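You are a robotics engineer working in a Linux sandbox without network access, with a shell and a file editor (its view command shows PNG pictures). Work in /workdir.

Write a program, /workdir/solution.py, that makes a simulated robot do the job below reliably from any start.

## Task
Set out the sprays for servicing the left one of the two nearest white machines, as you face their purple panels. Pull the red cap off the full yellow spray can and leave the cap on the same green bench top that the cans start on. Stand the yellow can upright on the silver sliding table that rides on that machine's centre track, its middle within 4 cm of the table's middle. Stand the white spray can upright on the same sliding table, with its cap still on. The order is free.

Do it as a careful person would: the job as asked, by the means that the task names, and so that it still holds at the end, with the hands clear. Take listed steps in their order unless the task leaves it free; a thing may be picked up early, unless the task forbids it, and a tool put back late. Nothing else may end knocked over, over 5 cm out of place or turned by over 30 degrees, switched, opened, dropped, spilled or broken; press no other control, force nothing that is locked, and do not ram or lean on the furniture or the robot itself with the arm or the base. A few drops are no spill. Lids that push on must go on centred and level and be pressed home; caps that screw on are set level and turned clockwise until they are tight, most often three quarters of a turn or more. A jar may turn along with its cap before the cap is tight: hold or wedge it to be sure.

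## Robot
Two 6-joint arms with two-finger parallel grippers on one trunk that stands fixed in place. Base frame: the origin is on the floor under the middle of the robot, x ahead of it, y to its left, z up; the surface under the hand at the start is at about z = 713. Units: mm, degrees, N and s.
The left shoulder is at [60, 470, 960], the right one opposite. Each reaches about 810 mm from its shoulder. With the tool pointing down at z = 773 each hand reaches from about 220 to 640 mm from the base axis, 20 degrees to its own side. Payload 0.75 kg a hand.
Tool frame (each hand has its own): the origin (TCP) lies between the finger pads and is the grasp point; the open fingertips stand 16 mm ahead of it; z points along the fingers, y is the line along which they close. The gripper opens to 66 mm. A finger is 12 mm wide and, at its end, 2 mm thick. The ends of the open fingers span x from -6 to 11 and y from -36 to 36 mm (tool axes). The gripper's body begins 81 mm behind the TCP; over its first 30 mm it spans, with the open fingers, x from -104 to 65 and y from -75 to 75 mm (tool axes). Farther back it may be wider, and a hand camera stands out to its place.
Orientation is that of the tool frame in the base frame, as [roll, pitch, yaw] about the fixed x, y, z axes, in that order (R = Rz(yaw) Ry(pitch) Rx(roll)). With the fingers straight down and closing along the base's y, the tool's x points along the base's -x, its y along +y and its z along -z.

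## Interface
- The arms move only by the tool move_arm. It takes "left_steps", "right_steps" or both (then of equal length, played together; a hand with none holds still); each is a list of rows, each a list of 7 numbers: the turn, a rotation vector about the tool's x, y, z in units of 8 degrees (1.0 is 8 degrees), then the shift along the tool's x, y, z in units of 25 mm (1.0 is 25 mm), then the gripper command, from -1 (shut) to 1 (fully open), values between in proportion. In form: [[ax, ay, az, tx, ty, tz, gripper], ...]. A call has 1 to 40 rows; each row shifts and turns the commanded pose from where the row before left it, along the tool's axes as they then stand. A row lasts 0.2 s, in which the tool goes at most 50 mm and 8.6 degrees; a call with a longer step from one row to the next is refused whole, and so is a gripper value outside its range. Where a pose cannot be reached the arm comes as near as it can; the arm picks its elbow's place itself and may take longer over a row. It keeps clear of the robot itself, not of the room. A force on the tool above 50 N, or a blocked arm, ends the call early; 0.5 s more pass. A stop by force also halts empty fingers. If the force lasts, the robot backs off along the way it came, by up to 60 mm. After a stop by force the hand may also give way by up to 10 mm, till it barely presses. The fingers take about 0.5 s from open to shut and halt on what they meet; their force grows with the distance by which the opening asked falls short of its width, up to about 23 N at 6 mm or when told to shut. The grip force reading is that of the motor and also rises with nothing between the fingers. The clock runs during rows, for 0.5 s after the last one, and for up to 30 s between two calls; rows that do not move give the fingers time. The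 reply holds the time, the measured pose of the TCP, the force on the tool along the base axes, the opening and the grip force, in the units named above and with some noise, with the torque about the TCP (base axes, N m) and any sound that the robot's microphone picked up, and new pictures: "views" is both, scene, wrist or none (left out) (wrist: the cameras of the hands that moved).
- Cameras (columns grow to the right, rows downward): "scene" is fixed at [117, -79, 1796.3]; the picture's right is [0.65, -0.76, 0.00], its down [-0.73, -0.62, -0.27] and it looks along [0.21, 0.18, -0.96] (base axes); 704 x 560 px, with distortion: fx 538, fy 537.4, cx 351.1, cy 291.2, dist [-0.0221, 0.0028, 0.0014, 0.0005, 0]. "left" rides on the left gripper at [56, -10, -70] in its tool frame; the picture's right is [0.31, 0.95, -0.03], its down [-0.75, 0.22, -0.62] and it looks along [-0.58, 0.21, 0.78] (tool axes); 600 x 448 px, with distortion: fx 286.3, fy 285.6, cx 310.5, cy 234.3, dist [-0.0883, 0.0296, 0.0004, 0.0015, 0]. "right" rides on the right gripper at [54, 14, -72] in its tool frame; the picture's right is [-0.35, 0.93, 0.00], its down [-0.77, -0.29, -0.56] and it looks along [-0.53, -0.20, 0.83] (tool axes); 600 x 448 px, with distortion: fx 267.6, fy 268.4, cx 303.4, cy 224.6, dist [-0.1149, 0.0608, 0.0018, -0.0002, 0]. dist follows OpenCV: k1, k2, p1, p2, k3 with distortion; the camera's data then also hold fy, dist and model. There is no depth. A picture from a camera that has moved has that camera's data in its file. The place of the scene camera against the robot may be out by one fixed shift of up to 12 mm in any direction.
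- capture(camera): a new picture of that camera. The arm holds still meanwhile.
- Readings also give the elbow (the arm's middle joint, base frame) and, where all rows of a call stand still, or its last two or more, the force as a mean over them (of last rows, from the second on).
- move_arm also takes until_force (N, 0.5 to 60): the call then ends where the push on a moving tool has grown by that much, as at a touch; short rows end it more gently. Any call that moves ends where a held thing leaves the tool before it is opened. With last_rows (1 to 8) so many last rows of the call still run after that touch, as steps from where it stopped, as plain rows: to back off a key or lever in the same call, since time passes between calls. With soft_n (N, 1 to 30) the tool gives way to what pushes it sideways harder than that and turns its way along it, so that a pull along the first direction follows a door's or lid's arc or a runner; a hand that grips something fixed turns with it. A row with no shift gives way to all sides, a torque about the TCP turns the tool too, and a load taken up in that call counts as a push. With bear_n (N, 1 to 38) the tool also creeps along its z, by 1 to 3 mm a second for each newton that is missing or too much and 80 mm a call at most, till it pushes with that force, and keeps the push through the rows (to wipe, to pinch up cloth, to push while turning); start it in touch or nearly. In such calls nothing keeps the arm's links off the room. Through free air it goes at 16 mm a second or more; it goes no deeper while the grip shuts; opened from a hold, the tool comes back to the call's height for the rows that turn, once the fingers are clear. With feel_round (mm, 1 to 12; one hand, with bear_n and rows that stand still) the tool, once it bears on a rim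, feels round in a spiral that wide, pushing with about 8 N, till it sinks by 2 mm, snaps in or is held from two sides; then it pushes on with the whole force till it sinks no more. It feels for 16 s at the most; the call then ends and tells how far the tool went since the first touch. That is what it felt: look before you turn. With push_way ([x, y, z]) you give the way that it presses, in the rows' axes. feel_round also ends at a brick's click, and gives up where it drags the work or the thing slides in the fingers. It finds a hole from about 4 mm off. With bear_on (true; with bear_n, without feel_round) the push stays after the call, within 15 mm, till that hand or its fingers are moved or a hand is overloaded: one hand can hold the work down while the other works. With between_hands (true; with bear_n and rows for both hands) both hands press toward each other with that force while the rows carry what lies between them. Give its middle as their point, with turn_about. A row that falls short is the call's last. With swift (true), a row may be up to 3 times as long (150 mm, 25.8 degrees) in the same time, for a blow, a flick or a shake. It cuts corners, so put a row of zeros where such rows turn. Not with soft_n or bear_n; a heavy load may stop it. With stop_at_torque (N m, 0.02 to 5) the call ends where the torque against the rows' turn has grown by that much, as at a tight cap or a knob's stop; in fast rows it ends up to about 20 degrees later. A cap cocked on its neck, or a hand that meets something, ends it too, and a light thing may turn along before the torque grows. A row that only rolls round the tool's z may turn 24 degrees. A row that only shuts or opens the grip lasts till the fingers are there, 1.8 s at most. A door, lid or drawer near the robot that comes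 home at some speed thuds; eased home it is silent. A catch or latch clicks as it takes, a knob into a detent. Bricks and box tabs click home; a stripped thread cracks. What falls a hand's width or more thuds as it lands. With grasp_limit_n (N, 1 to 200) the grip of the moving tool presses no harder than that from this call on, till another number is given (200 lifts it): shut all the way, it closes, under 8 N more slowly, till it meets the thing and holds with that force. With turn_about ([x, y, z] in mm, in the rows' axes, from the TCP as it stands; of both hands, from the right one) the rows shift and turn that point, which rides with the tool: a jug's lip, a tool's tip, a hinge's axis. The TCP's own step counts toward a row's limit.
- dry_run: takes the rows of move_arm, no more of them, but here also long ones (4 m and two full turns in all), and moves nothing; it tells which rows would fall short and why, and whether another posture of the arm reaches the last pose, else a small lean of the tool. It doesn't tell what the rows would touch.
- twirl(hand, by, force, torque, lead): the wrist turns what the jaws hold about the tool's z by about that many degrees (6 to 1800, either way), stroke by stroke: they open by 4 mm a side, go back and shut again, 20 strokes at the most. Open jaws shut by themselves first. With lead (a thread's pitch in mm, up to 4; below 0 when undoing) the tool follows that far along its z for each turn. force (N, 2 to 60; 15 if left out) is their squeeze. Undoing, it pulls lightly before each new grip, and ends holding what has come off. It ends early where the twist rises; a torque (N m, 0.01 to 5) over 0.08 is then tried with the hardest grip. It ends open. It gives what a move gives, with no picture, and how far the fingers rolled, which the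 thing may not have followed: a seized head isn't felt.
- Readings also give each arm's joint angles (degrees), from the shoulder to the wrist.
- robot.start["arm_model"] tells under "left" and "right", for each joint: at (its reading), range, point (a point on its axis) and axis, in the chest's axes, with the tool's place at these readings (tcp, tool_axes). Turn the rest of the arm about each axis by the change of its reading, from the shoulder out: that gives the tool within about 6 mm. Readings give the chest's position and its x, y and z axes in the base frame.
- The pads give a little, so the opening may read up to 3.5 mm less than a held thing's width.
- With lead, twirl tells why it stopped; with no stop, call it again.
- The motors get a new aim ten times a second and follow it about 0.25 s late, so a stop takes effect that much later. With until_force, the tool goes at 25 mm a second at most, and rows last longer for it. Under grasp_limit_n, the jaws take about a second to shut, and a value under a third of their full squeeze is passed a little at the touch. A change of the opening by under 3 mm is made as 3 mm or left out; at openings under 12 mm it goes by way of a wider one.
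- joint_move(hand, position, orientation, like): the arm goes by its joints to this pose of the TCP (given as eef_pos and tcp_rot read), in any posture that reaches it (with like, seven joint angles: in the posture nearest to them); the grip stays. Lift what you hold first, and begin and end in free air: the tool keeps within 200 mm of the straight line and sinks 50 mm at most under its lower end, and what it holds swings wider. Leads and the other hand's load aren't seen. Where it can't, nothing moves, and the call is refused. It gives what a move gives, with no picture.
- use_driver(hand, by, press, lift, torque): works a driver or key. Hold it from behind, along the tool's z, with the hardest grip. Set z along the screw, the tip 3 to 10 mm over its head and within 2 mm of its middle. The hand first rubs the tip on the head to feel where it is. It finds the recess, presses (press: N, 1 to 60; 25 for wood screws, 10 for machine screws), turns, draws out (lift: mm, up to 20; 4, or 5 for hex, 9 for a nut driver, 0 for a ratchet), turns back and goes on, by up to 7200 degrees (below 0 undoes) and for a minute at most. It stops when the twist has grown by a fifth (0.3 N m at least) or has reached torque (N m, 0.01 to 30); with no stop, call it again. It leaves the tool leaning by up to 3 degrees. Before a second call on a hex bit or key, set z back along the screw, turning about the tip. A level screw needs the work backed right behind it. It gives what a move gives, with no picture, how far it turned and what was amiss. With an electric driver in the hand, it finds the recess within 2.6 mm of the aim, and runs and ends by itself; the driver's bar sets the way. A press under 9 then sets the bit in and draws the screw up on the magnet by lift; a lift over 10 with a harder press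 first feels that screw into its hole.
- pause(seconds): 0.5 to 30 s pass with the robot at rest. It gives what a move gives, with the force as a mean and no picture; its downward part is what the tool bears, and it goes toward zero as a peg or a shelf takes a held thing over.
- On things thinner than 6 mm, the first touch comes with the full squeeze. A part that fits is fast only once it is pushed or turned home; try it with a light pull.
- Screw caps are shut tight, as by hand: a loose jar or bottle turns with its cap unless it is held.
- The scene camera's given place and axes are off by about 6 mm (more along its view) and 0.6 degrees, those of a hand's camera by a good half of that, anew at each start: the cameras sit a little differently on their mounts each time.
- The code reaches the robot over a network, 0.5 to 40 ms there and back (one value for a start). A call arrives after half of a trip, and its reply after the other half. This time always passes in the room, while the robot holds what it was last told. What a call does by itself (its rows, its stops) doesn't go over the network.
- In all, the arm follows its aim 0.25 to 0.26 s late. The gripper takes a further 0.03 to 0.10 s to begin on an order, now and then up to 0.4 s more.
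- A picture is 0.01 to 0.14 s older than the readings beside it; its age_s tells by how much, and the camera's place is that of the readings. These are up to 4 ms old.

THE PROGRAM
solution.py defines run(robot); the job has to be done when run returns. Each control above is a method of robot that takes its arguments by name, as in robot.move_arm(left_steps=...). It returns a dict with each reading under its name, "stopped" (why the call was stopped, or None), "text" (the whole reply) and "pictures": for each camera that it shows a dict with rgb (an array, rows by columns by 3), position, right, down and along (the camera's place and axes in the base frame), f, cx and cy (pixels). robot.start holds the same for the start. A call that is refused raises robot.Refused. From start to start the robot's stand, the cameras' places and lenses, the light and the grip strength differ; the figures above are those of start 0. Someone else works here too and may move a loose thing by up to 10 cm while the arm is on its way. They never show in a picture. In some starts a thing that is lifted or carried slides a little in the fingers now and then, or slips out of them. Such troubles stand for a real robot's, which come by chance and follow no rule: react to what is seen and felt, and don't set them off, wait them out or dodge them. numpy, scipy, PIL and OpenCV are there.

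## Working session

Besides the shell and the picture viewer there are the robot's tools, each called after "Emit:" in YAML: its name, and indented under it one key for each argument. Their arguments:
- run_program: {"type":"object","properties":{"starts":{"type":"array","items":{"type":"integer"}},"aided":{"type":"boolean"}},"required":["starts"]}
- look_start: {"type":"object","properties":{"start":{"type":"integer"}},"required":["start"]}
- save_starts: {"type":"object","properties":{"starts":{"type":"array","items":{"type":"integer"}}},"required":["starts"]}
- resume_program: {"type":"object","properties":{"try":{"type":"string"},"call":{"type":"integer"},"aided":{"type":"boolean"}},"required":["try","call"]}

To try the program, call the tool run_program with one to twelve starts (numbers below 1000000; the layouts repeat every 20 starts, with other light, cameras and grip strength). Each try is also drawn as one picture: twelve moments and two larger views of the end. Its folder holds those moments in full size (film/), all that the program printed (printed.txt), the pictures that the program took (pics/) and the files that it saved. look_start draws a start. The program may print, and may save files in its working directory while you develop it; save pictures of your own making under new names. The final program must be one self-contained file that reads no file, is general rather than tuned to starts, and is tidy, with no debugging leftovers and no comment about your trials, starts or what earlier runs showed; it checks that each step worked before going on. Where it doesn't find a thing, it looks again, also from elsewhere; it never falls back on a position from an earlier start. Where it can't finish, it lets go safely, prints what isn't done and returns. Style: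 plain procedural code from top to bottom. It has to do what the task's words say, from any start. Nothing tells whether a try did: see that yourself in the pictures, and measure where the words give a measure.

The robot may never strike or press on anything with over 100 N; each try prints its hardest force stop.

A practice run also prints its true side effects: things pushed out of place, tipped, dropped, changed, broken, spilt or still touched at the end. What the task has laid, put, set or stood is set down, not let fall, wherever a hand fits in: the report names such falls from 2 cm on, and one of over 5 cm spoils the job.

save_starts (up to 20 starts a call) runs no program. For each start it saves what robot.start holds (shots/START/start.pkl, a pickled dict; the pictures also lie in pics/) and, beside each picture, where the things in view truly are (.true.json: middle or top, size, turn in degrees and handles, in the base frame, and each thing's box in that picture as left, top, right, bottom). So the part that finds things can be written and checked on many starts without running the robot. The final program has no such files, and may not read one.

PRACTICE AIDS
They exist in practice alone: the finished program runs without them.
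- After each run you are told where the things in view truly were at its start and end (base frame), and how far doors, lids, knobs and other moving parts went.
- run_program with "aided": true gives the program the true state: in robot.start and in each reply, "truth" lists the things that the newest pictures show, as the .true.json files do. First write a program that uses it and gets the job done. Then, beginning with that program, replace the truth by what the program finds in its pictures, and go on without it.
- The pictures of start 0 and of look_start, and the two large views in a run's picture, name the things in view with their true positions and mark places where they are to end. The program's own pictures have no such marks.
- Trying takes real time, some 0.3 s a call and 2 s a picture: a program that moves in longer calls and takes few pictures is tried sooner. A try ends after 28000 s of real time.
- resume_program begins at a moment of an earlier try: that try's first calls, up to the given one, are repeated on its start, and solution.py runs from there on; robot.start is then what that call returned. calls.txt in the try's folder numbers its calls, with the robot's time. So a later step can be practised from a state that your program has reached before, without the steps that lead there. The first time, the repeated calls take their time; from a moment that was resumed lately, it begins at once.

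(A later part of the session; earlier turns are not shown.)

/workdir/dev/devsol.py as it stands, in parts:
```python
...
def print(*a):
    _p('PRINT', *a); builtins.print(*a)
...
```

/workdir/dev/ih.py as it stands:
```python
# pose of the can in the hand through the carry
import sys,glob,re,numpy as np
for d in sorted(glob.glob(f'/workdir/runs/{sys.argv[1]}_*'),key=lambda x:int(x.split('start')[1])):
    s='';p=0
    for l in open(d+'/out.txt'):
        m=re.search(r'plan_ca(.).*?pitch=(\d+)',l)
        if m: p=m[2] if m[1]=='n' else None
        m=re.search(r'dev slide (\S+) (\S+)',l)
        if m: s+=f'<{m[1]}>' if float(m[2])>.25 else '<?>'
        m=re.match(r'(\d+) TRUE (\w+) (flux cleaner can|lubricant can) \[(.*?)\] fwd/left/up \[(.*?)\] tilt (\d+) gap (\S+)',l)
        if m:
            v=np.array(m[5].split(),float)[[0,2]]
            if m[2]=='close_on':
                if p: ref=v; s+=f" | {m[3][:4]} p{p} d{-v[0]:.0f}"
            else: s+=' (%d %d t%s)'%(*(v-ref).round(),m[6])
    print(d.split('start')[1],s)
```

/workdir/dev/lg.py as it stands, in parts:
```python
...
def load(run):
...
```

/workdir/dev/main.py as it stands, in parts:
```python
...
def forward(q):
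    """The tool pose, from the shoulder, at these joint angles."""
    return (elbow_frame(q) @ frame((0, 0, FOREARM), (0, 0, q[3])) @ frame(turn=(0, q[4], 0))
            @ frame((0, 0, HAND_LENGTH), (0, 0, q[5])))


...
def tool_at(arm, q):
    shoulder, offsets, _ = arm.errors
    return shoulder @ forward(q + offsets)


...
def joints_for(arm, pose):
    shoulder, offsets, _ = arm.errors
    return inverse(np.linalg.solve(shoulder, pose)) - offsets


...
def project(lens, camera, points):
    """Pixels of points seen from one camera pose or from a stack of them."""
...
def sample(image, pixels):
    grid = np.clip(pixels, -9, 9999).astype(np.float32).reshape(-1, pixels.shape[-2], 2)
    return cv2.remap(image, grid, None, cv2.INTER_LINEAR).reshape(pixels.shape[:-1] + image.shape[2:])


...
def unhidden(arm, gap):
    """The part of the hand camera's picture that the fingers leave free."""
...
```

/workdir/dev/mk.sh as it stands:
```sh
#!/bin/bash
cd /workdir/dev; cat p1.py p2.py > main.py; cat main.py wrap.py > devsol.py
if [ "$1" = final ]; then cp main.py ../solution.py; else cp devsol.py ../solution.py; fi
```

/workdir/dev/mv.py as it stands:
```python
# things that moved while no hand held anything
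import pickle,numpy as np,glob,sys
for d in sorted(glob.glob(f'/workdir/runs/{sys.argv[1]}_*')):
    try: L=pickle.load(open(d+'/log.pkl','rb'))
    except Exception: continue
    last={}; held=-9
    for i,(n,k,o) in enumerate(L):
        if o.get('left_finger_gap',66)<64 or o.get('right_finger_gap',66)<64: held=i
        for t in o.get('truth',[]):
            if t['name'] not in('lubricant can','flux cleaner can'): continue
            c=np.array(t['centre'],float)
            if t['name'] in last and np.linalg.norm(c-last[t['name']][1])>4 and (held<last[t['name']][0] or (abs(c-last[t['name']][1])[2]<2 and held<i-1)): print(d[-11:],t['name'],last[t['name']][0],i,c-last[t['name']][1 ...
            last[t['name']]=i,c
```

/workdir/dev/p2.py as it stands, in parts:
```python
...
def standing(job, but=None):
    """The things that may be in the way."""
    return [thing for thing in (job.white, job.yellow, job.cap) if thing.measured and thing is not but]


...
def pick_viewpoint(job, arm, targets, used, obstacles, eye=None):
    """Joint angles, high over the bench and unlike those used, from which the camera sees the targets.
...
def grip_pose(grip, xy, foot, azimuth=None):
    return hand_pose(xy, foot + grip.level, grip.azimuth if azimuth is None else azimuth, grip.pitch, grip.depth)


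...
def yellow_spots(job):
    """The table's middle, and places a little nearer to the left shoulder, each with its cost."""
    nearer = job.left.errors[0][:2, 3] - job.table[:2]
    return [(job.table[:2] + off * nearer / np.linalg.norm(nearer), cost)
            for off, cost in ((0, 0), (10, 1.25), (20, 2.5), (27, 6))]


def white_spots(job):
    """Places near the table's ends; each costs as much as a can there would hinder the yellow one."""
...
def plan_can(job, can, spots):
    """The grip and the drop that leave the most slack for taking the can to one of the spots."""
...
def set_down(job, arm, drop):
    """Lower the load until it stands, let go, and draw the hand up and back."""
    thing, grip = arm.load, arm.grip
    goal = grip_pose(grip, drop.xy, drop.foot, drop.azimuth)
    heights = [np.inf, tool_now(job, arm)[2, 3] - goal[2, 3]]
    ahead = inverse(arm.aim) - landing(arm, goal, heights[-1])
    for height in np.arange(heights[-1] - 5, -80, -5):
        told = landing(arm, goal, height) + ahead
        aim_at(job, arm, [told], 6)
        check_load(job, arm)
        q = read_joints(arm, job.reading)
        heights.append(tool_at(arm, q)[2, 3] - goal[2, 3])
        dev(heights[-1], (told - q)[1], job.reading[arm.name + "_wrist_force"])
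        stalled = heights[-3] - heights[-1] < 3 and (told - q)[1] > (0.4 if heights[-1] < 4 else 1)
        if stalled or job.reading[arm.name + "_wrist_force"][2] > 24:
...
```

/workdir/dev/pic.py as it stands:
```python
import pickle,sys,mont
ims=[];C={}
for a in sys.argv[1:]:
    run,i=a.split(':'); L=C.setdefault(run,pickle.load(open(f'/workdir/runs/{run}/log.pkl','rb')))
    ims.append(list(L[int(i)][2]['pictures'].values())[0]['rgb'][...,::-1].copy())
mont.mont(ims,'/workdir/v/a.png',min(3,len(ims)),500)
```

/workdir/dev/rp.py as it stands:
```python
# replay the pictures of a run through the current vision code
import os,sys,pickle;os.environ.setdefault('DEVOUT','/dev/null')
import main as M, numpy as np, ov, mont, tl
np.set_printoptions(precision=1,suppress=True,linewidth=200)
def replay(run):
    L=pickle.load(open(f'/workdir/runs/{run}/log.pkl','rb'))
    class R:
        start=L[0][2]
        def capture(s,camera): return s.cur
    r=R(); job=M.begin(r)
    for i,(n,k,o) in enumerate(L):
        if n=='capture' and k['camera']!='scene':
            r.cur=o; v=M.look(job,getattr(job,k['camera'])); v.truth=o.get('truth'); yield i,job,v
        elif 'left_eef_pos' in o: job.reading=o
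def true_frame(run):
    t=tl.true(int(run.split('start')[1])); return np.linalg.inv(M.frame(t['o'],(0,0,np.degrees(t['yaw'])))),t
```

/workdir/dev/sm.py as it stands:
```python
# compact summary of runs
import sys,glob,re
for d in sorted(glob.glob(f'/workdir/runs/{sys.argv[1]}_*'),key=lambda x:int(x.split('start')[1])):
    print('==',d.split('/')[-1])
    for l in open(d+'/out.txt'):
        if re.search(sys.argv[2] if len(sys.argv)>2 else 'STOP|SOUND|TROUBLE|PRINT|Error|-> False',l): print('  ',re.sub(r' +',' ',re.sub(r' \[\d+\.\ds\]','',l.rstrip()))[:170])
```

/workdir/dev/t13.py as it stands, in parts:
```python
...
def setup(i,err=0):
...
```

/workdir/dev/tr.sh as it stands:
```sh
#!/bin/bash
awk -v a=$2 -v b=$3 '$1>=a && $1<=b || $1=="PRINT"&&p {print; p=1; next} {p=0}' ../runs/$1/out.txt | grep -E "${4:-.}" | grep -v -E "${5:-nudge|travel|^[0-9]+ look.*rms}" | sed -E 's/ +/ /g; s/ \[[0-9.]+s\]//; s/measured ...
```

```bash
cd /workdir/dev && ./tr.sh 020_start38 186 320 'carry|dev|TRUE|set_down|plan_can' | cut -c1-130; cat t24.py
```

```text
186 carry -> None
187 TRUE devlook lubricant can [-312.1 -96.1 148. ] fwd/left/up [-28.1 0.9 -41.3] tilt 2 gap 60.3
188 dev slide -4 0.82
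189 carry -> None
190 TRUE devlook lubricant can [-315.1 -96.2 386. ] fwd/left/up [-26.8 0.2 -40.5] tilt 1 gap 60.3
191 dev slide -4 0.69
192 carry -> None
193 TRUE devlook lubricant can [-54.3 30.5 376. ] fwd/left/up [-25.5 0.4 -42.1] tilt 3 gap 60.3
194 dev lean [0. 1. 1.] 0.91
195 TRUE set_down lubricant can [-54.3 30.5 376. ] fwd/left/up [-25.5 0.4 -42.1] tilt 3 gap 60.3
196 dev 30.14 -4.06 (14.30 -17.00 -0.40)
197 dev 28.95 -3.63 (4.90 -2.10 -8.30)
198 dev 28.41 -3.22 (3.90 -5.50 -5.00)
199 dev 29.27 -2.74 (9.10 -8.10 0.60)
200 dev 28.64 -2.30 (-1.70 3.10 -7.40)
201 dev 29.08 -1.88 (4.40 -3.30 0.20)
202 dev 28.80 -1.43 (1.00 -1.80 1.40)
203 dev 25.10 -1.35 (-4.40 6.50 -4.20)
204 dev 19.20 -1.34 (-2.40 2.90 -1.50)
205 dev 12.76 -1.46 (-7.40 10.10 -6.30)
206 dev 9.12 -1.38 (-7.80 7.10 -6.90)
207 dev 5.33 -1.36 (-3.10 3.40 -1.80)
208 dev -0.97 -1.35 (-3.90 4.80 -1.30)
209 dev -3.28 -1.17 (-9.80 9.70 -5.40)
210 dev -3.23 -0.92 (-7.60 6.70 -2.20)
211 dev -3.41 -0.46 (-12.40 12.60 -4.00)
212 dev -3.68 -0.18 (-6.00 6.10 3.80)
213 dev -3.74 0.16 (-12.70 13.90 -1.50)
214 dev -3.84 0.47 (-9.40 11.40 5.00)
228 set_down -> None
235 plan_can -> ({level=169.78 depth=27.00 pitch=8 part=body azimuth=-25.00 lift_at=[-43.4 22.8]} {xy=[-16.7 11.9] foot=219.31 azi
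261 TRUE close_on lubricant can [-44.2 22.6 342. ] fwd/left/up [-23.8 -0.4 -47.7] tilt 0 gap 60.8
263 carry -> None
264 TRUE devlook lubricant can [-40.2 20.6 364. ] fwd/left/up [-23.7 -0.1 -47.3] tilt 0 gap 60.8
265 dev slide 1 0.65
266 carry -> None
267 TRUE devlook lubricant can [-41.2 21.6 386. ] fwd/left/up [-24. 0.1 -47.7] tilt 0 gap 60.8
268 dev slide 1 0.65
269 carry -> None
270 TRUE devlook lubricant can [-17.1 13.8 357. ] fwd/left/up [-23.1 -0.4 -49.1] tilt 1 gap 60.8
271 dev lean [ 0. 0. -3.] 0.82
272 TRUE set_down lubricant can [-16.1 14.8 356. ] fwd/left/up [-22.7 1. -50.1] tilt 1 gap 60.8
273 dev 14.44 -5.82 (18.20 -16.70 -9.80)
274 dev 15.17 -5.32 (24.40 -24.80 -2.80)
275 dev 13.74 -4.95 (12.50 -12.10 -9.40)
276 dev 14.51 -4.53 (16.10 -15.10 -5.60)
277 dev 13.55 -4.12 (16.10 -18.70 -3.00)
278 dev 11.33 -3.71 (2.70 -0.90 -9.90)
279 dev 10.50 -3.31 (2.70 -2.60 -6.90)
280 dev 12.05 -2.82 (9.80 -11.50 0.10)
281 dev 10.93 -2.49 (-0.70 0.70 -5.80)
282 dev 11.73 -2.03 (1.60 -1.90 -1.10)
283 dev 11.28 -1.60 (-6.80 7.50 -4.90)
284 dev 10.74 -1.27 (-2.60 1.10 -0.30)
285 dev 3.70 -1.40 (-10.90 12.80 -5.20)
286 dev 1.23 -1.23 (-9.40 11.60 -2.80)
287 dev 1.01 -0.80 (-15.20 17.00 -5.40)
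288 dev 0.89 -0.52 (-10.80 11.70 -2.60)
289 dev 0.77 -0.22 (-2.40 0.90 5.40)
290 dev 0.67 0.14 (-14.10 16.40 -0.80)
291 dev 0.83 0.31 (-14.10 15.60 0.50)
291 set_down TROUBLE nothing took the open can's weight
293 TRUE set_down lubricant can [-11.1 11.9 342. ] fwd/left/up [-23.8 -0.3 -47.6] tilt 0 gap 60.8
294 dev 1.04 0.51 (-8.70 7.40 6.90)
295 dev 1.12 0.85 (0.40 -2.00 13.40)
309 set_down -> None
import rp,sys,pickle,numpy as np,lg
M=rp.M
for i,job,v in rp.replay(sys.argv[1]):
    if i>int(sys.argv[2]): break
L,out=lg.load(sys.argv[1])
for i,n,qc,q,d,F,o in out:
    if int(sys.argv[2])<=i<=int(sys.argv[3]):
        T=M.tool_at(getattr(job,n),q); print(i,n[0],T[:3,3],'p%.1f'%-np.degrees(np.arcsin(T[2,2])),q[1:3],(qc-q),o[n+'_finger_gap'],F)
```

```bash
cd /workdir/dev && sed -i 's/np.arange(heights\[-1\] - 5, -80, -5)/np.arange(heights[-1] - 5, -130, -5)/' p2.py && ./mk.sh
```

```text
(no output)
```

Emit:
run_program:
  starts: [60,61,62,63,64,65,66,67,68,69,70,71]
  aided: true

```text
start 60: the program ran to its end; ended at 316 s after 207 calls; force stops 0; side effects: none; picture: runs/021_start60/film.png
truly, at the start (base frame, mm): lubricant can middle [265.0, -82.0, 820.0], turned -70.0 degrees; first finished robot table middle [537.0, 107.0, 895.0], slid to 0.0 (shut 0.0, open 275.0); flux cleaner can middle [274.0, 66.0, 797.0], turned -159.0 degrees; can cap middle [265.0, -82.0, 913.0], turned -70.0 degrees; can cap middle [274.0, 66.0, 867.0], turned -159.0 degrees; first finished robot emergency stop middle [361.0, 291.0, 847.0], slid to 0.0 (shut 0.0, open 8.0); first finished robot start button middle [339.0, 289.0, 791.0], slid to -0.0 (shut 0.0, open 4.0)
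truly, at the end (base frame, mm): lubricant can middle [540.0, 106.0, 1009.0], turned -27.0 degrees; first finished robot table middle [537.0, 107.0, 895.0], slid to 0.0 (shut 0.0, open 275.0); flux cleaner can middle [494.0, -20.0, 986.0], turned -139.0 degrees; second finished robot emergency stop middle [398.0, -620.0, 847.0], slid to 0.0 (shut 0.0, open 8.0); first finished robot emergency stop middle [361.0, 291.0, 847.0], slid to 0.0 (shut 0.0, open 8.0)
truly, parts that move: first finished robot table slides from 0 (shut) to 275 (open) mm: 0 at the start, 0 to 0 on the way, 0 at the end; first finished robot emergency stop slides from 0 (shut) to 8 (open) mm: 0 at the start, 0 to 0 on the way, 0 at the end; first finished robot start button slides from 0 (shut) to 4 (open) mm: -0 at the start, -0 to -0 on the way, -0 at the end; second finished robot emergency stop slides from 0 (shut) to 8 (open) mm: 0 at the start, 0 to 0 on the way, 0 at the end; first finished robot tool slide slides from 0 (shut) to 66 (open) mm: 0 at the start, 0 to 0 on the way, 0 at the end; second finished robot start button slides from 0 (shut) to 4 (open) mm: -0 at the start, -0 to -0 on the way, -0 at the end
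Done: both cans stand on the table, the cap on the bench.

start 61: the program ran to its end; ended at 313 s after 205 calls; force stops 0; side effects: none; picture: runs/021_start61/film.png
truly, at the start (base frame, mm): lubricant can middle [331.0, -59.0, 912.0], turned -94.0 degrees; first finished robot table middle [662.0, 116.0, 996.0], slid to 0.0 (shut 0.0, open 305.0); flux cleaner can middle [351.0, 116.0, 887.0], turned 172.0 degrees; second finished robot emergency stop middle [396.0, -659.0, 943.0], slid to 0.0 (shut 0.0, open 8.0); first finished robot emergency stop middle [497.0, 345.0, 943.0], slid to 0.0 (shut 0.0, open 8.0); second finished robot start button middle [372.0, -657.0, 881.0], slid to -0.0 (shut 0.0, open 4.0); first finished robot start button middle [473.0, 347.0, 881.0], slid to -0.0 (shut 0.0, open 4.0); can cap middle [351.0, 116.0, 965.0], turned 172.0 degrees; can cap middle [331.0, -59.0, 1016.0], turned -94.0 degrees
truly, at the end (base frame, mm): lubricant can middle [647.0, 126.0, 1123.0], turned -40.0 degrees; first finished robot table middle [662.0, 116.0, 996.0], slid to 0.0 (shut 0.0, open 305.0); flux cleaner can middle [692.0, 255.0, 1097.0], turned -140.0 degrees; second finished robot emergency stop middle [396.0, -659.0, 943.0], slid to 0.0 (shut 0.0, open 8.0); first finished robot emergency stop middle [497.0, 345.0, 943.0], slid to 0.0 (shut 0.0, open 8.0); second finished robot start button middle [372.0, -657.0, 881.0], slid to -0.0 (shut 0.0, open 4.0); first finished robot start button middle [473.0, 347.0, 881.0], slid to -0.0 (shut 0.0, open 4.0)
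truly, parts that move: first finished robot table slides from 0 (shut) to 305 (open) mm: 0 at the start, 0 to 0 on the way, 0 at the end; second finished robot emergency stop slides from 0 (shut) to 8 (open) mm: 0 at the start, 0 to 0 on the way, 0 at the end; first finished robot emergency stop slides from 0 (shut) to 8 (open) mm: 0 at the start, 0 to 0 on the way, 0 at the end; second finished robot start button slides from 0 (shut) to 4 (open) mm: -0 at the start, -0 to -0 on the way, -0 at the end; first finished robot start button slides from 0 (shut) to 4 (open) mm: -0 at the start, -0 to -0 on the way, -0 at the end; first finished robot tool slide slides from 0 (shut) to 74 (open) mm: 0 at the start, 0 to 0 on the way, 0 at the end
Done: both cans stand on the table, the cap on the bench.

start 62: the program ran to its end; ended at 321 s after 210 calls; force stops 0; side effects: none; picture: runs/021_start62/film.png
truly, at the start (base frame, mm): lubricant can middle [322.0, -96.0, 830.0], turned -62.0 degrees; first finished robot table middle [596.0, 89.0, 905.0], slid to 0.0 (shut 0.0, open 276.0); flux cleaner can middle [334.0, 52.0, 807.0], turned -168.0 degrees; can cap middle [322.0, -96.0, 923.0], turned -62.0 degrees; can cap middle [334.0, 52.0, 877.0], turned -168.0 degrees; first finished robot emergency stop middle [421.0, 277.0, 857.0], slid to 0.0 (shut 0.0, open 8.0); first finished robot start button middle [399.0, 276.0, 802.0], slid to -0.0 (shut 0.0, open 4.0)
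truly, at the end (base frame, mm): lubricant can middle [601.0, 91.0, 1020.0], turned -39.0 degrees; first finished robot table middle [596.0, 89.0, 905.0], slid to 0.0 (shut 0.0, open 276.0); flux cleaner can middle [544.0, -41.0, 997.0], turned -172.0 degrees; second finished robot emergency stop middle [446.0, -638.0, 857.0], slid to 0.0 (shut 0.0, open 8.0); first finished robot emergency stop middle [421.0, 277.0, 857.0], slid to 0.0 (shut 0.0, open 8.0)
truly, parts that move: first finished robot table slides from 0 (shut) to 276 (open) mm: 0 at the start, 0 to 0 on the way, 0 at the end; first finished robot emergency stop slides from 0 (shut) to 8 (open) mm: 0 at the start, 0 to 0 on the way, 0 at the end; first finished robot start button slides from 0 (shut) to 4 (open) mm: -0 at the start, -0 to -0 on the way, -0 at the end; second finished robot emergency stop slides from 0 (shut) to 8 (open) mm: 0 at the start, 0 to 0 on the way, 0 at the end; first finished robot tool slide slides from 0 (shut) to 67 (open) mm: 0 at the start, 0 to 0 on the way, 0 at the end
Done: both cans stand on the table, the cap on the bench.

start 63: the program ran to its end; ended at 327 s after 227 calls; force stops 0; side effects: none; picture: runs/021_start63/film.png
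truly, at the start (base frame, mm): lubricant can middle [394.0, -96.0, 897.0], turned -73.0 degrees; first finished robot table middle [677.0, 119.0, 977.0], slid to 0.0 (shut 0.0, open 301.0); flux cleaner can middle [386.0, 80.0, 872.0], turned 166.0 degrees; can cap middle [386.0, 80.0, 951.0], turned 166.0 degrees; can cap middle [394.0, -96.0, 1002.0], turned -73.0 degrees; second finished robot emergency stop middle [523.0, -674.0, 925.0], slid to 0.0 (shut 0.0, open 8.0); first finished robot emergency stop middle [484.0, 320.0, 925.0], slid to 0.0 (shut 0.0, open 8.0); first finished robot start button middle [461.0, 319.0, 864.0], slid to -0.0 (shut 0.0, open 4.0)
truly, at the end (base frame, mm): lubricant can middle [661.0, 131.0, 1105.0], turned 2.0 degrees; first finished robot table middle [677.0, 119.0, 977.0], slid to 0.0 (shut 0.0, open 301.0); flux cleaner can middle [685.0, 250.0, 1079.0], turned -178.0 degrees; first finished robot emergency stop middle [484.0, 320.0, 925.0], slid to 0.0 (shut 0.0, open 8.0); first finished robot start button middle [461.0, 319.0, 864.0], slid to -0.0 (shut 0.0, open 4.0); second finished robot emergency stop middle [523.0, -674.0, 925.0], slid to 0.0 (shut 0.0, open 8.0); brown flux bottle middle [540.0, 485.0, 877.0], turned 17.0 degrees
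truly, parts that move: first finished robot table slides from 0 (shut) to 301 (open) mm: 0 at the start, 0 to 0 on the way, 0 at the end; second finished robot emergency stop slides from 0 (shut) to 8 (open) mm: 0 at the start, 0 to 0 on the way, 0 at the end; first finished robot emergency stop slides from 0 (shut) to 8 (open) mm: 0 at the start, 0 to 0 on the way, 0 at the end; first finished robot start button slides from 0 (shut) to 4 (open) mm: -0 at the start, -0 to -0 on the way, -0 at the end; first finished robot tool slide slides from 0 (shut) to 73 (open) mm: 0 at the start, 0 to 0 on the way, 0 at the end
Done: both cans stand on the table, the cap on the bench.

start 64: the program ran to its end; ended at 335 s after 213 calls; force stops 0; side effects: none; picture: runs/021_start64/film.png
truly, at the start (base frame, mm): lubricant can middle [313.0, -121.0, 927.0], turned -62.0 degrees; first finished robot table middle [614.0, 94.0, 1003.0], slid to 0.0 (shut 0.0, open 307.0); flux cleaner can middle [314.0, 79.0, 900.0], turned -169.0 degrees; first finished robot emergency stop middle [426.0, 308.0, 949.0], slid to 0.0 (shut 0.0, open 8.0); first finished robot start button middle [402.0, 307.0, 888.0], slid to -0.0 (shut 0.0, open 4.0); second finished robot emergency stop middle [422.0, -709.0, 949.0], slid to 0.0 (shut 0.0, open 8.0); can cap middle [313.0, -121.0, 1040.0], turned -62.0 degrees; second finished robot start button middle [398.0, -709.0, 888.0], slid to -0.0 (shut 0.0, open 4.0); can cap middle [314.0, 79.0, 985.0], turned -169.0 degrees
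truly, at the end (base frame, mm): lubricant can middle [604.0, 106.0, 1139.0], turned 8.0 degrees; first finished robot table middle [614.0, 94.0, 1003.0], slid to 0.0 (shut 0.0, open 307.0); flux cleaner can middle [649.0, 249.0, 1112.0], turned -123.0 degrees; first finished robot emergency stop middle [426.0, 308.0, 949.0], slid to 0.0 (shut 0.0, open 8.0); first finished robot start button middle [402.0, 307.0, 888.0], slid to -0.0 (shut 0.0, open 4.0); second finished robot emergency stop middle [422.0, -709.0, 949.0], slid to 0.0 (shut 0.0, open 8.0); can cap middle [649.0, 249.0, 1196.0], turned -123.0 degrees; second finished robot start button middle [398.0, -709.0, 888.0], slid to -0.0 (shut 0.0, open 4.0)
truly, parts that move: first finished robot table slides from 0 (shut) to 307 (open) mm: 0 at the start, 0 to 0 on the way, 0 at the end; first finished robot emergency stop slides from 0 (shut) to 8 (open) mm: 0 at the start, 0 to 0 on the way, 0 at the end; first finished robot start button slides from 0 (shut) to 4 (open) mm: -0 at the start, -0 to -0 on the way, -0 at the end; second finished robot emergency stop slides from 0 (shut) to 8 (open) mm: 0 at the start, 0 to 0 on the way, 0 at the end; second finished robot start button slides from 0 (shut) to 4 (open) mm: -0 at the start, -0 to -0 on the way, -0 at the end; first finished robot tool slide slides from 0 (shut) to 74 (open) mm: 0 at the start, 0 to 0 on the way, 0 at the end
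Done: both cans stand on the table, the cap on the bench.

start 65: the program ran to its end; ended at 348 s after 235 calls; force stops 0; side effects: none; picture: runs/021_start65/film.png
truly, at the start (base frame, mm): lubricant can middle [323.0, -123.0, 922.0], turned -74.0 degrees; first finished robot table middle [637.0, 57.0, 998.0], slid to 0.0 (shut 0.0, open 310.0); flux cleaner can middle [345.0, 49.0, 894.0], turned -167.0 degrees; first finished robot emergency stop middle [462.0, 285.0, 944.0], slid to 0.0 (shut 0.0, open 9.0); second finished robot emergency stop middle [390.0, -740.0, 944.0], slid to 0.0 (shut 0.0, open 9.0); first finished robot start button middle [437.0, 286.0, 881.0], slid to -0.0 (shut 0.0, open 4.0); can cap middle [323.0, -123.0, 1035.0], turned -74.0 degrees; second finished robot start button middle [366.0, -739.0, 881.0], slid to -0.0 (shut 0.0, open 4.0)
truly, at the end (base frame, mm): lubricant can middle [625.0, 69.0, 1136.0], turned -7.0 degrees; first finished robot table middle [637.0, 57.0, 998.0], slid to 0.0 (shut 0.0, open 310.0); flux cleaner can middle [610.0, 200.0, 1108.0], turned -149.0 degrees; first finished robot emergency stop middle [462.0, 285.0, 944.0], slid to 0.0 (shut 0.0, open 9.0); second finished robot emergency stop middle [390.0, -740.0, 944.0], slid to 0.0 (shut 0.0, open 9.0); first finished robot start button middle [437.0, 286.0, 881.0], slid to -0.0 (shut 0.0, open 4.0); can cap middle [610.0, 200.0, 1194.0], turned -149.0 degrees; second finished robot start button middle [366.0, -739.0, 881.0], slid to -0.0 (shut 0.0, open 4.0)
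truly, parts that move: first finished robot table slides from 0 (shut) to 310 (open) mm: 0 at the start, 0 to 0 on the way, 0 at the end; first finished robot emergency stop slides from 0 (shut) to 9 (open) mm: 0 at the start, 0 to 0 on the way, 0 at the end; second finished robot emergency stop slides from 0 (shut) to 9 (open) mm: 0 at the start, 0 to 0 on the way, 0 at the end; first finished robot start button slides from 0 (shut) to 4 (open) mm: -0 at the start, -0 to -0 on the way, -0 at the end; second finished robot start button slides from 0 (shut) to 4 (open) mm: -0 at the start, -0 to -0 on the way, -0 at the end; first finished robot tool slide slides from 0 (shut) to 75 (open) mm: 0 at the start, 0 to 0 on the way, 0 at the end
Done: both cans stand on the table, the cap on the bench.

start 66: the program ran to its end; ended at 340 s after 231 calls; force stops 0; side effects: none; picture: runs/021_start66/film.png
truly, at the start (base frame, mm): lubricant can middle [420.0, 37.0, 889.0], turned -94.0 degrees; first finished robot table middle [734.0, 199.0, 969.0], slid to 0.0 (shut 0.0, open 300.0); flux cleaner can middle [445.0, 207.0, 864.0], turned 172.0 degrees; can cap middle [445.0, 207.0, 942.0], turned 172.0 degrees; second finished robot emergency stop middle [463.0, -561.0, 917.0], slid to 0.0 (shut 0.0, open 8.0); can cap middle [420.0, 37.0, 993.0], turned -94.0 degrees; second finished robot start button middle [440.0, -558.0, 857.0], slid to -0.0 (shut 0.0, open 4.0)
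truly, at the end (base frame, mm): lubricant can middle [718.0, 204.0, 1096.0], turned -12.0 degrees; first finished robot table middle [734.0, 199.0, 969.0], slid to 0.0 (shut 0.0, open 300.0); flux cleaner can middle [713.0, 339.0, 1071.0], turned -145.0 degrees; second finished robot emergency stop middle [463.0, -561.0, 917.0], slid to 0.0 (shut 0.0, open 8.0); second finished robot start button middle [440.0, -558.0, 857.0], slid to -0.0 (shut 0.0, open 4.0); first finished robot emergency stop middle [575.0, 427.0, 917.0], slid to 0.0 (shut 0.0, open 8.0)
truly, parts that move: first finished robot table slides from 0 (shut) to 300 (open) mm: 0 at the start, 0 to 0 on the way, 0 at the end; second finished robot emergency stop slides from 0 (shut) to 8 (open) mm: 0 at the start, 0 to 0 on the way, 0 at the end; second finished robot start button slides from 0 (shut) to 4 (open) mm: -0 at the start, -0 to -0 on the way, -0 at the end; first finished robot emergency stop slides from 0 (shut) to 8 (open) mm: 0 at the start, 0 to 0 on the way, 0 at the end; first finished robot start button slides from 0 (shut) to 4 (open) mm: -0 at the start, -0 to -0 on the way, -0 at the end; first finished robot tool slide slides from 0 (shut) to 72 (open) mm: 0 at the start, 0 to 0 on the way, 0 at the end
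Done: both cans stand on the table, the cap on the bench.

start 67: the program ran to its end; ended at 318 s after 207 calls; force stops 0; side effects: none; picture: runs/021_start67/film.png
truly, at the start (base frame, mm): lubricant can middle [277.0, -114.0, 827.0], turned -72.0 degrees; first finished robot table middle [561.0, 53.0, 906.0], slid to 0.0 (shut 0.0, open 280.0); flux cleaner can middle [295.0, 56.0, 804.0], turned -177.0 degrees; can cap middle [277.0, -114.0, 919.0], turned -72.0 degrees; can cap middle [295.0, 56.0, 874.0], turned -177.0 degrees; first finished robot emergency stop middle [407.0, 262.0, 858.0], slid to 0.0 (shut 0.0, open 8.0); first finished robot start button middle [385.0, 264.0, 801.0], slid to -0.0 (shut 0.0, open 4.0)
truly, at the end (base frame, mm): lubricant can middle [567.0, 52.0, 1020.0], turned -38.0 degrees; first finished robot table middle [561.0, 53.0, 906.0], slid to 0.0 (shut 0.0, open 280.0); flux cleaner can middle [493.0, -58.0, 997.0], turned -173.0 degrees; second finished robot emergency stop middle [324.0, -662.0, 858.0], slid to 0.0 (shut 0.0, open 8.0); first finished robot emergency stop middle [407.0, 262.0, 858.0], slid to 0.0 (shut 0.0, open 8.0)
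truly, parts that move: first finished robot table slides from 0 (shut) to 280 (open) mm: 0 at the start, 0 to 0 on the way, 0 at the end; first finished robot emergency stop slides from 0 (shut) to 8 (open) mm: 0 at the start, 0 to 0 on the way, 0 at the end; first finished robot start button slides from 0 (shut) to 4 (open) mm: -0 at the start, -0 to -0 on the way, -0 at the end; second finished robot emergency stop slides from 0 (shut) to 8 (open) mm: 0 at the start, 0 to 0 on the way, 0 at the end; first finished robot tool slide slides from 0 (shut) to 68 (open) mm: 0 at the start, 0 to 0 on the way, 0 at the end; second finished robot start button slides from 0 (shut) to 4 (open) mm: -0 at the start, -0 to -0 on the way, -0 at the end
Done: both cans stand on the table, the cap on the bench.

start 68: the program ran to its end; ended at 319 s after 208 calls; force stops 0; side effects: none; picture: runs/021_start68/film.png
truly, at the start (base frame, mm): lubricant can middle [310.0, -126.0, 841.0], turned -80.0 degrees; first finished robot table middle [590.0, 48.0, 904.0], slid to 0.0 (shut 0.0, open 276.0); flux cleaner can middle [326.0, 25.0, 815.0], turned 179.0 degrees; can cap middle [310.0, -126.0, 945.0], turned -80.0 degrees; can cap middle [326.0, 25.0, 894.0], turned 179.0 degrees; first finished robot emergency stop middle [422.0, 241.0, 856.0], slid to 0.0 (shut 0.0, open 8.0); first finished robot start button middle [401.0, 241.0, 801.0], slid to -0.0 (shut 0.0, open 4.0)
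truly, at the end (base frame, mm): lubricant can middle [587.0, 56.0, 1031.0], turned -60.0 degrees; first finished robot table middle [590.0, 48.0, 904.0], slid to 0.0 (shut 0.0, open 276.0); flux cleaner can middle [532.0, -52.0, 1005.0], turned -170.0 degrees; lid middle [568.0, 385.0, 922.0], turned -27.0 degrees; second finished robot emergency stop middle [412.0, -672.0, 856.0], slid to 0.0 (shut 0.0, open 8.0)
truly, parts that move: first finished robot table slides from 0 (shut) to 276 (open) mm: 0 at the start, 0 to 0 on the way, 0 at the end; first finished robot emergency stop slides from 0 (shut) to 8 (open) mm: 0 at the start, 0 to 0 on the way, 0 at the end; first finished robot start button slides from 0 (shut) to 4 (open) mm: -0 at the start, -0 to -0 on the way, -0 at the end; second finished robot emergency stop slides from 0 (shut) to 8 (open) mm: 0 at the start, 0 to 0 on the way, 0 at the end; first finished robot tool slide slides from 0 (shut) to 67 (open) mm: 0 at the start, 0 to 0 on the way, 0 at the end
Done: both cans stand on the table, the cap on the bench.

start 69: the program ran to its end; ended at 308 s after 204 calls; force stops 0; side effects: none; picture: runs/021_start69/film.png
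truly, at the start (base frame, mm): lubricant can middle [290.0, -76.0, 790.0], turned -49.0 degrees; first finished robot table middle [548.0, 131.0, 868.0], slid to 0.0 (shut 0.0, open 269.0); flux cleaner can middle [294.0, 92.0, 768.0], turned -162.0 degrees; can cap middle [290.0, -76.0, 878.0], turned -49.0 degrees; can cap middle [294.0, 92.0, 835.0], turned -162.0 degrees; first finished robot emergency stop middle [368.0, 304.0, 821.0], slid to 0.0 (shut 0.0, open 7.0); first finished robot start button middle [347.0, 302.0, 766.0], slid to -0.0 (shut 0.0, open 4.0); lid middle [495.0, 478.0, 885.0], turned -126.0 degrees
truly, at the end (base frame, mm): lubricant can middle [541.0, 137.0, 976.0], turned -15.0 degrees; first finished robot table middle [548.0, 131.0, 868.0], slid to 0.0 (shut 0.0, open 269.0); flux cleaner can middle [511.0, 6.0, 954.0], turned -154.0 degrees; lid middle [495.0, 478.0, 885.0], turned -126.0 degrees; first finished robot emergency stop middle [368.0, 304.0, 821.0], slid to 0.0 (shut 0.0, open 7.0); second finished robot emergency stop middle [439.0, -585.0, 821.0], slid to 0.0 (shut 0.0, open 7.0)
truly, parts that move: first finished robot table slides from 0 (shut) to 269 (open) mm: 0 at the start, 0 to 0 on the way, 0 at the end; first finished robot emergency stop slides from 0 (shut) to 7 (open) mm: 0 at the start, 0 to 0 on the way, 0 at the end; first finished robot start button slides from 0 (shut) to 4 (open) mm: -0 at the start, -0 to -0 on the way, -0 at the end; second finished robot emergency stop slides from 0 (shut) to 7 (open) mm: 0 at the start, 0 to 0 on the way, 0 at the end; first finished robot tool slide slides from 0 (shut) to 65 (open) mm: 0 at the start, 0 to 0 on the way, 0 at the end; second finished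 robot start button slides from 0 (shut) to 4 (open) mm: -0 at the start, -0 to -0 on the way, -0 at the end
Done: both cans stand on the table, the cap on the bench.

start 70: the program ran to its end; ended at 349 s after 217 calls; force stops 0; side effects: none; picture: runs/021_start70/film.png
truly, at the start (base frame, mm): lubricant can middle [309.0, -197.0, 795.0], turned -63.0 degrees; first finished robot table middle [585.0, -51.0, 864.0], slid to 0.0 (shut 0.0, open 268.0); flux cleaner can middle [321.0, -27.0, 772.0], turned 172.0 degrees; can cap middle [309.0, -197.0, 890.0], turned -63.0 degrees; can cap middle [321.0, -27.0, 843.0], turned 172.0 degrees; first finished robot emergency stop middle [447.0, 155.0, 817.0], slid to 0.0 (shut 0.0, open 7.0); first finished robot start button middle [426.0, 158.0, 763.0], slid to -0.0 (shut 0.0, open 4.0); waste glue jar middle [619.0, -404.0, 757.0], turned 2.0 degrees; lid middle [762.0, -422.0, 881.0], turned 69.0 degrees
truly, at the end (base frame, mm): lubricant can middle [593.0, -57.0, 980.0], turned -41.0 degrees; first finished robot table middle [585.0, -51.0, 864.0], slid to 0.0 (shut 0.0, open 268.0); flux cleaner can middle [519.0, -144.0, 956.0], turned -171.0 degrees; can cap middle [519.0, -144.0, 1028.0], turned -171.0 degrees
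truly, parts that move: first finished robot table slides from 0 (shut) to 268 (open) mm: 0 at the start, 0 to 0 on the way, 0 at the end; first finished robot emergency stop slides from 0 (shut) to 7 (open) mm: 0 at the start, 0 to 0 on the way, 0 at the end; first finished robot start button slides from 0 (shut) to 4 (open) mm: -0 at the start, -0 to -0 on the way, -0 at the end; first finished robot tool slide slides from 0 (shut) to 65 (open) mm: 0 at the start, 0 to 0 on the way, 0 at the end; second finished robot emergency stop slides from 0 (shut) to 7 (open) mm: 0 at the start, 0 to 0 on the way, 0 at the end; second finished robot start button slides from 0 (shut) to 4 (open) mm: -0 at the start, -0 to -0 on the way, -0 at the end
Done: both cans stand on the table, the cap on the bench.

start 71: the program ran to its end; ended at 324 s after 212 calls; force stops 0; side effects: none; picture: runs/021_start71/film.png
truly, at the start (base frame, mm): lubricant can middle [297.0, -143.0, 811.0], turned -92.0 degrees; first finished robot table middle [581.0, 4.0, 875.0], slid to 0.0 (shut 0.0, open 268.0); flux cleaner can middle [312.0, 17.0, 787.0], turned -175.0 degrees; can cap middle [297.0, -143.0, 911.0], turned -92.0 degrees; can cap middle [312.0, 17.0, 862.0], turned -175.0 degrees; first finished robot emergency stop middle [440.0, 209.0, 829.0], slid to 0.0 (shut 0.0, open 7.0); first finished robot start button middle [419.0, 211.0, 774.0], slid to -0.0 (shut 0.0, open 4.0)
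truly, at the end (base frame, mm): lubricant can middle [589.0, 4.0, 996.0], turned -68.0 degrees; first finished robot table middle [581.0, 4.0, 875.0], slid to 0.0 (shut 0.0, open 268.0); flux cleaner can middle [516.0, -111.0, 972.0], turned -156.0 degrees; second finished robot emergency stop middle [332.0, -673.0, 829.0], slid to 0.0 (shut 0.0, open 7.0)
truly, parts that move: first finished robot table slides from 0 (shut) to 268 (open) mm: 0 at the start, 0 to 0 on the way, 0 at the end; first finished robot emergency stop slides from 0 (shut) to 7 (open) mm: 0 at the start, 0 to 0 on the way, 0 at the end; first finished robot start button slides from 0 (shut) to 4 (open) mm: -0 at the start, -0 to -0 on the way, -0 at the end; second finished robot emergency stop slides from 0 (shut) to 7 (open) mm: 0 at the start, 0 to 0 on the way, 0 at the end; first finished robot tool slide slides from 0 (shut) to 65 (open) mm: 0 at the start, 0 to 0 on the way, 0 at the end
Done: both cans stand on the table, the cap on the bench.
```

```bash
cd /workdir/dev && python ih.py 021; python sm.py 021 'STOP|SOUND \d+ [^p]|TROUBLE|Error|(line_up|close_on|lower).*-> False|dev lean|False \{name=(white|red|open)' | tr '\n' ' ' | sed 's/== /\n/g'; python mv.py 021; cat > fx.py <<'E'
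# largest forces per run
import sys,glob,pickle,numpy as np
for d in sorted(glob.glob(f'/workdir/runs/{sys.argv[1]}_*'),key=lambda x:int(x.split('start')[1])):
    L=pickle.load(open(d+'/log.pkl','rb')); s=d.split('start')[1]
    for n in ('left','right'):
        F=[(np.linalg.norm(o[n+'_wrist_force']),i) for i,(_,_,o) in enumerate(L) if n+'_wrist_force' in o]
        s+=' %s%.0f@%d'%(n[0],*max(F))
    print(s,end='; ')
E
echo; python fx.py 021
```

```text
60  | flux p23 d17 (0 0 t0)<-3> (0 -2 t1)<-1> (2 -2 t4) | lubr p18 d16 (0 0 t1)<0> (-1 -1 t1)<-1> (-2 -5 t6) (-2 -5 t6)
61  | flux p8 d18 (0 0 t1)<-4> (-1 0 t2)<-6> (-2 -3 t4) | lubr p8 d19 (0 0 t1)<0> (1 0 t1)<-2> (2 -1 t3) (2 -1 t3)
62  | flux p23 d18 (0 0 t0)<-2> (0 0 t2)<-3> (0 -1 t4) | lubr p13 d17 (0 -1 t1)<-4> (0 -1 t2)<-5> (-2 -2 t5) (-2 -2 t5)
63  | flux p8 d28 (-1 0 t1)<-4> (-2 -1 t2)<-4> (-1 -3 t4) | lubr p13 d27 (0 0 t1)<-3> (1 0 t1)<-4> (0 -1 t4) (1 0 t4)
64  | flux p18 d24 (-1 0 t1)<-3> (-9 -8 t3)<-1> (-13 -19 t2) | lubr p18 d18 (-1 2 t0)<1> (-1 2 t0)<-2> (3 0 t3) (4 -1 t3)
65  | flux p8 d27 (0 0 t0)<-5> (2 -1 t1)<-5> (0 -4 t3) | lubr p8 d24 (-1 0 t1)<3> (-1 0 t1)<-1> (2 -2 t2) (2 -2 t2)
66  | flux p8 d29 (0 0 t0)<-3> (-4 -4 t2)<-3> (-7 -11 t4) | lubr p13 d27 (-1 0 t1)<-3> (0 0 t1)<-3> (1 -4 t5) (1 -3 t5)
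67  | flux p23 d16 (0 0 t1)<-1> (-6 -4 t4)<-2> (-12 -8 t7) | lubr p18 d14 (0 0 t1)<4> (-1 -1 t1)<2> (0 -4 t3) (0 -4 t3)
68  | flux p23 d17 (-1 1 t0)<-5> (0 1 t1)<-5> (1 -1 t3) | lubr p8 d17 (0 0 t1)<-3> (0 0 t1)<-3> (0 -2 t4) (0 -2 t4)
69  | flux p23 d17 (0 0 t0)<-5> (1 0 t1)<-6> (2 -1 t4) | lubr p13 d18 (0 0 t0)<-4> (1 2 t1)<-3> (2 0 t3) (2 0 t3)
70  | flux p8 d17 (2 -19 t2)<15> (2 -19 t2)<0> (2 -20 t2)<-2> (3 -20 t4) | lubr p18 d17 (6 -22 t1)<23> (6 -22 t2)<0> (7 -22 t2)<-3> (10 -22 t4) (10 -22 t4)
71  | flux p13 d17 (0 0 t0)<-3> (0 0 t0)<-3> (1 -2 t3) | lubr p8 d16 (0 1 t1)<-3> (0 0 t1)<-3> (3 -1 t4) (3 -1 t4)

021_start60    171 dev lean [ 0. -2. 4.] 0.23 
021_start61    168 dev lean [ 0. 0. -2.] 0.84 
021_start62    171 dev lean [ 0. -4. -6.] 0.23 
021_start63    189 dev lean [0. 0. 1.] 0.69 
021_start64    169 dev lean [ 0. -1. -6.] 0.81 
021_start65    197 dev lean [ 0. -1. -3.] 0.80 
021_start66    192 dev lean [0. 2. 6.] 0.72 
021_start67    171 dev lean [ 0. 13. -6.] 0.18 
021_start68    171 dev lean [ 0. -4. 7.] 0.08 
021_start69    167 dev lean [ 0. 10. -4.] 0.09 
021_start70    177 dev lean [ 0. -4. -8.] 0.16 
021_start71    172 dev lean [ 0. -16. -10.] 0.15 
60 l23@12 r33@147; 61 l20@193 r25@144; 62 l25@78 r30@147; 63 l26@194 r24@21; 64 l31@90 r24@17; 65 l34@219 r26@173; 66 l34@210 r31@21; 67 l26@78 r34@147; 68 l32@60 r33@147; 69 l25@159 r28@143; 70 l34@197 r31@150; 71 l27@86 r27@148; 
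```

View /workdir/runs/021_start70/film.png

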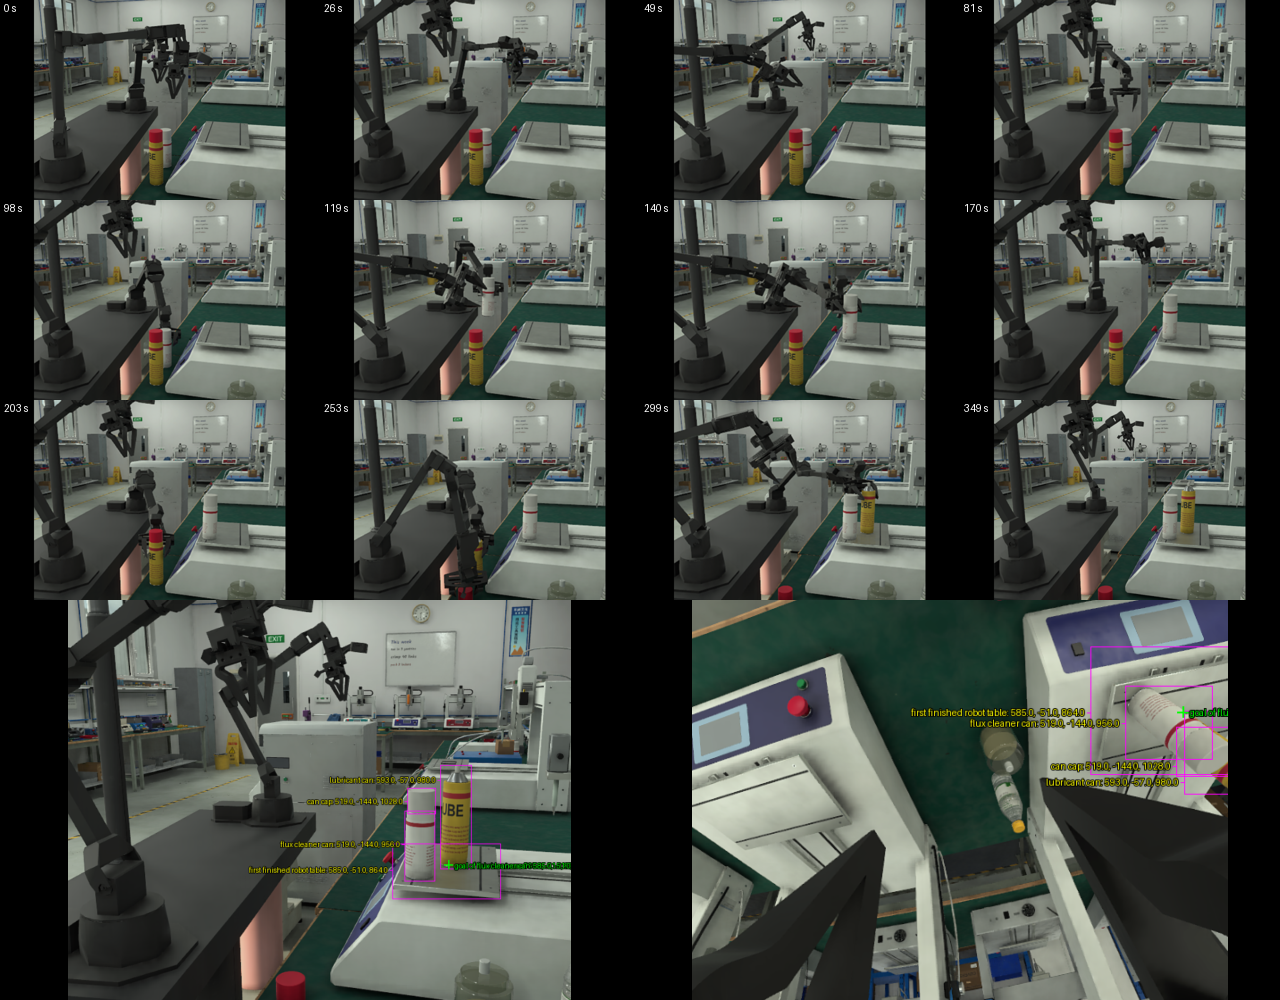

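```bash
cd /workdir/dev && python pic.py 021_start60:171 021_start68:171 021_start70:177; cat > t28.py <<'E'
from t13 import *
import time
EYE=np.array(eval(sys.argv[1]))
for i in (0,2,7,8,9,10,11,12,15,17,19,1,6,16):
    job=setup(i); out=str(i)
    for can in (job.white,job.yellow):
        grip,drop=M.plan_can(job,can,M.white_spots(job) if can is job.white else M.yellow_spots(job))
        rd=dict(job.reading)
        for arm,q in ((job.left,M.joints_for(job.left,M.grip_pose(grip,can.shape[:2],0))),(job.right,M.PARKED)):
            P=M.forward(q); rd[arm.name+'_eef_pos']=P[:3,3]+arm.shoulder; rd[arm.name+'_tcp_rot']=Ro.from_matrix(P[:3,:3]).as_euler('xyz',degrees=True)
        job.reading=rd
        level=drop.foot+38
        way=[NS(shape=np.r_[xy,75,level+can.shape[3]+60],foot=0) for xy in (can.shape[:2],*np.linspace(grip.lift_at,drop.xy,5))]
        stops=np.array([(x+a,y,f+s*can.shape[3]) for a in (-45,45) for s in (.2,.5,.8) for x,y,f in ((*grip.lift_at,20),(*grip.lift_at,level),(*drop.xy,drop.foot))])
        if can is job.yellow:
            q=M.pick_viewpoint(job,job.right,stops,[],M.standing(job)+way,EYE*job.scale)
            cam=M.tool_at(job.right,q)@job.right.errors[2]; d=cam[:2,3]-drop.xy; d/=np.linalg.norm(d); w=job.white.shape[:2]-drop.xy
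            out+=f" {M.sample(M.unhidden(job.right,66),M.project(job.right.lens,cam,stops)).mean():.2f} {cam[:3,3].round().astype(int)} off {d[0]*w[1]-d[1]*w[0]:.0f}"
        can.shape[:2]=drop.xy; can.foot=drop.foot
    print(out,flush=True)
E
python t28.py "-450,-320,450" > /tmp/a & python t28.py "50,-400,430" > /tmp/b; wait; paste /tmp/a /tmp/b
```

```text
0 1.00 [-445 -345  435] off 60	0 1.00 [  49 -372  414] off -73
2 1.00 [-443 -342  423] off 61	2 1.00 [   6 -355  427] off -62
7 1.00 [-381 -417  447] off 40	7 1.00 [  21 -363  429] off -68
8 1.00 [-463 -326  431] off 54	8 1.00 [ -15 -341  420] off -50
9 1.00 [-458 -334  430] off 63	9 1.00 [   1 -368  389] off -57
10 1.00 [-434 -411  414] off 30	10 0.89 [   0 -346  428] off -56
11 1.00 [-378 -402  465] off 32	11 0.94 [  -1 -308  441] off -51
12 1.00 [-440 -341  446] off 60	12 0.94 [ -86 -368  396] off -29
15 0.94 [-418 -364  456] off 51	15 1.00 [ -20 -292  396] off -39
17 1.00 [-450 -343  440] off 61	17 0.94 [  42 -346  434] off -73
19 0.94 [-430 -386  453] off 53	19 1.00 [   5 -345  428] off -62
1 1.00 [-507 -333  479] off -115	1 1.00 [ -26 -410  440] off -13
6 1.00 [-475 -365  436] off -106	6 1.00 [ -22 -461  424] off -13
16 1.00 [-476 -400  476] off -72	16 1.00 [ -48 -345  458] off 21
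```

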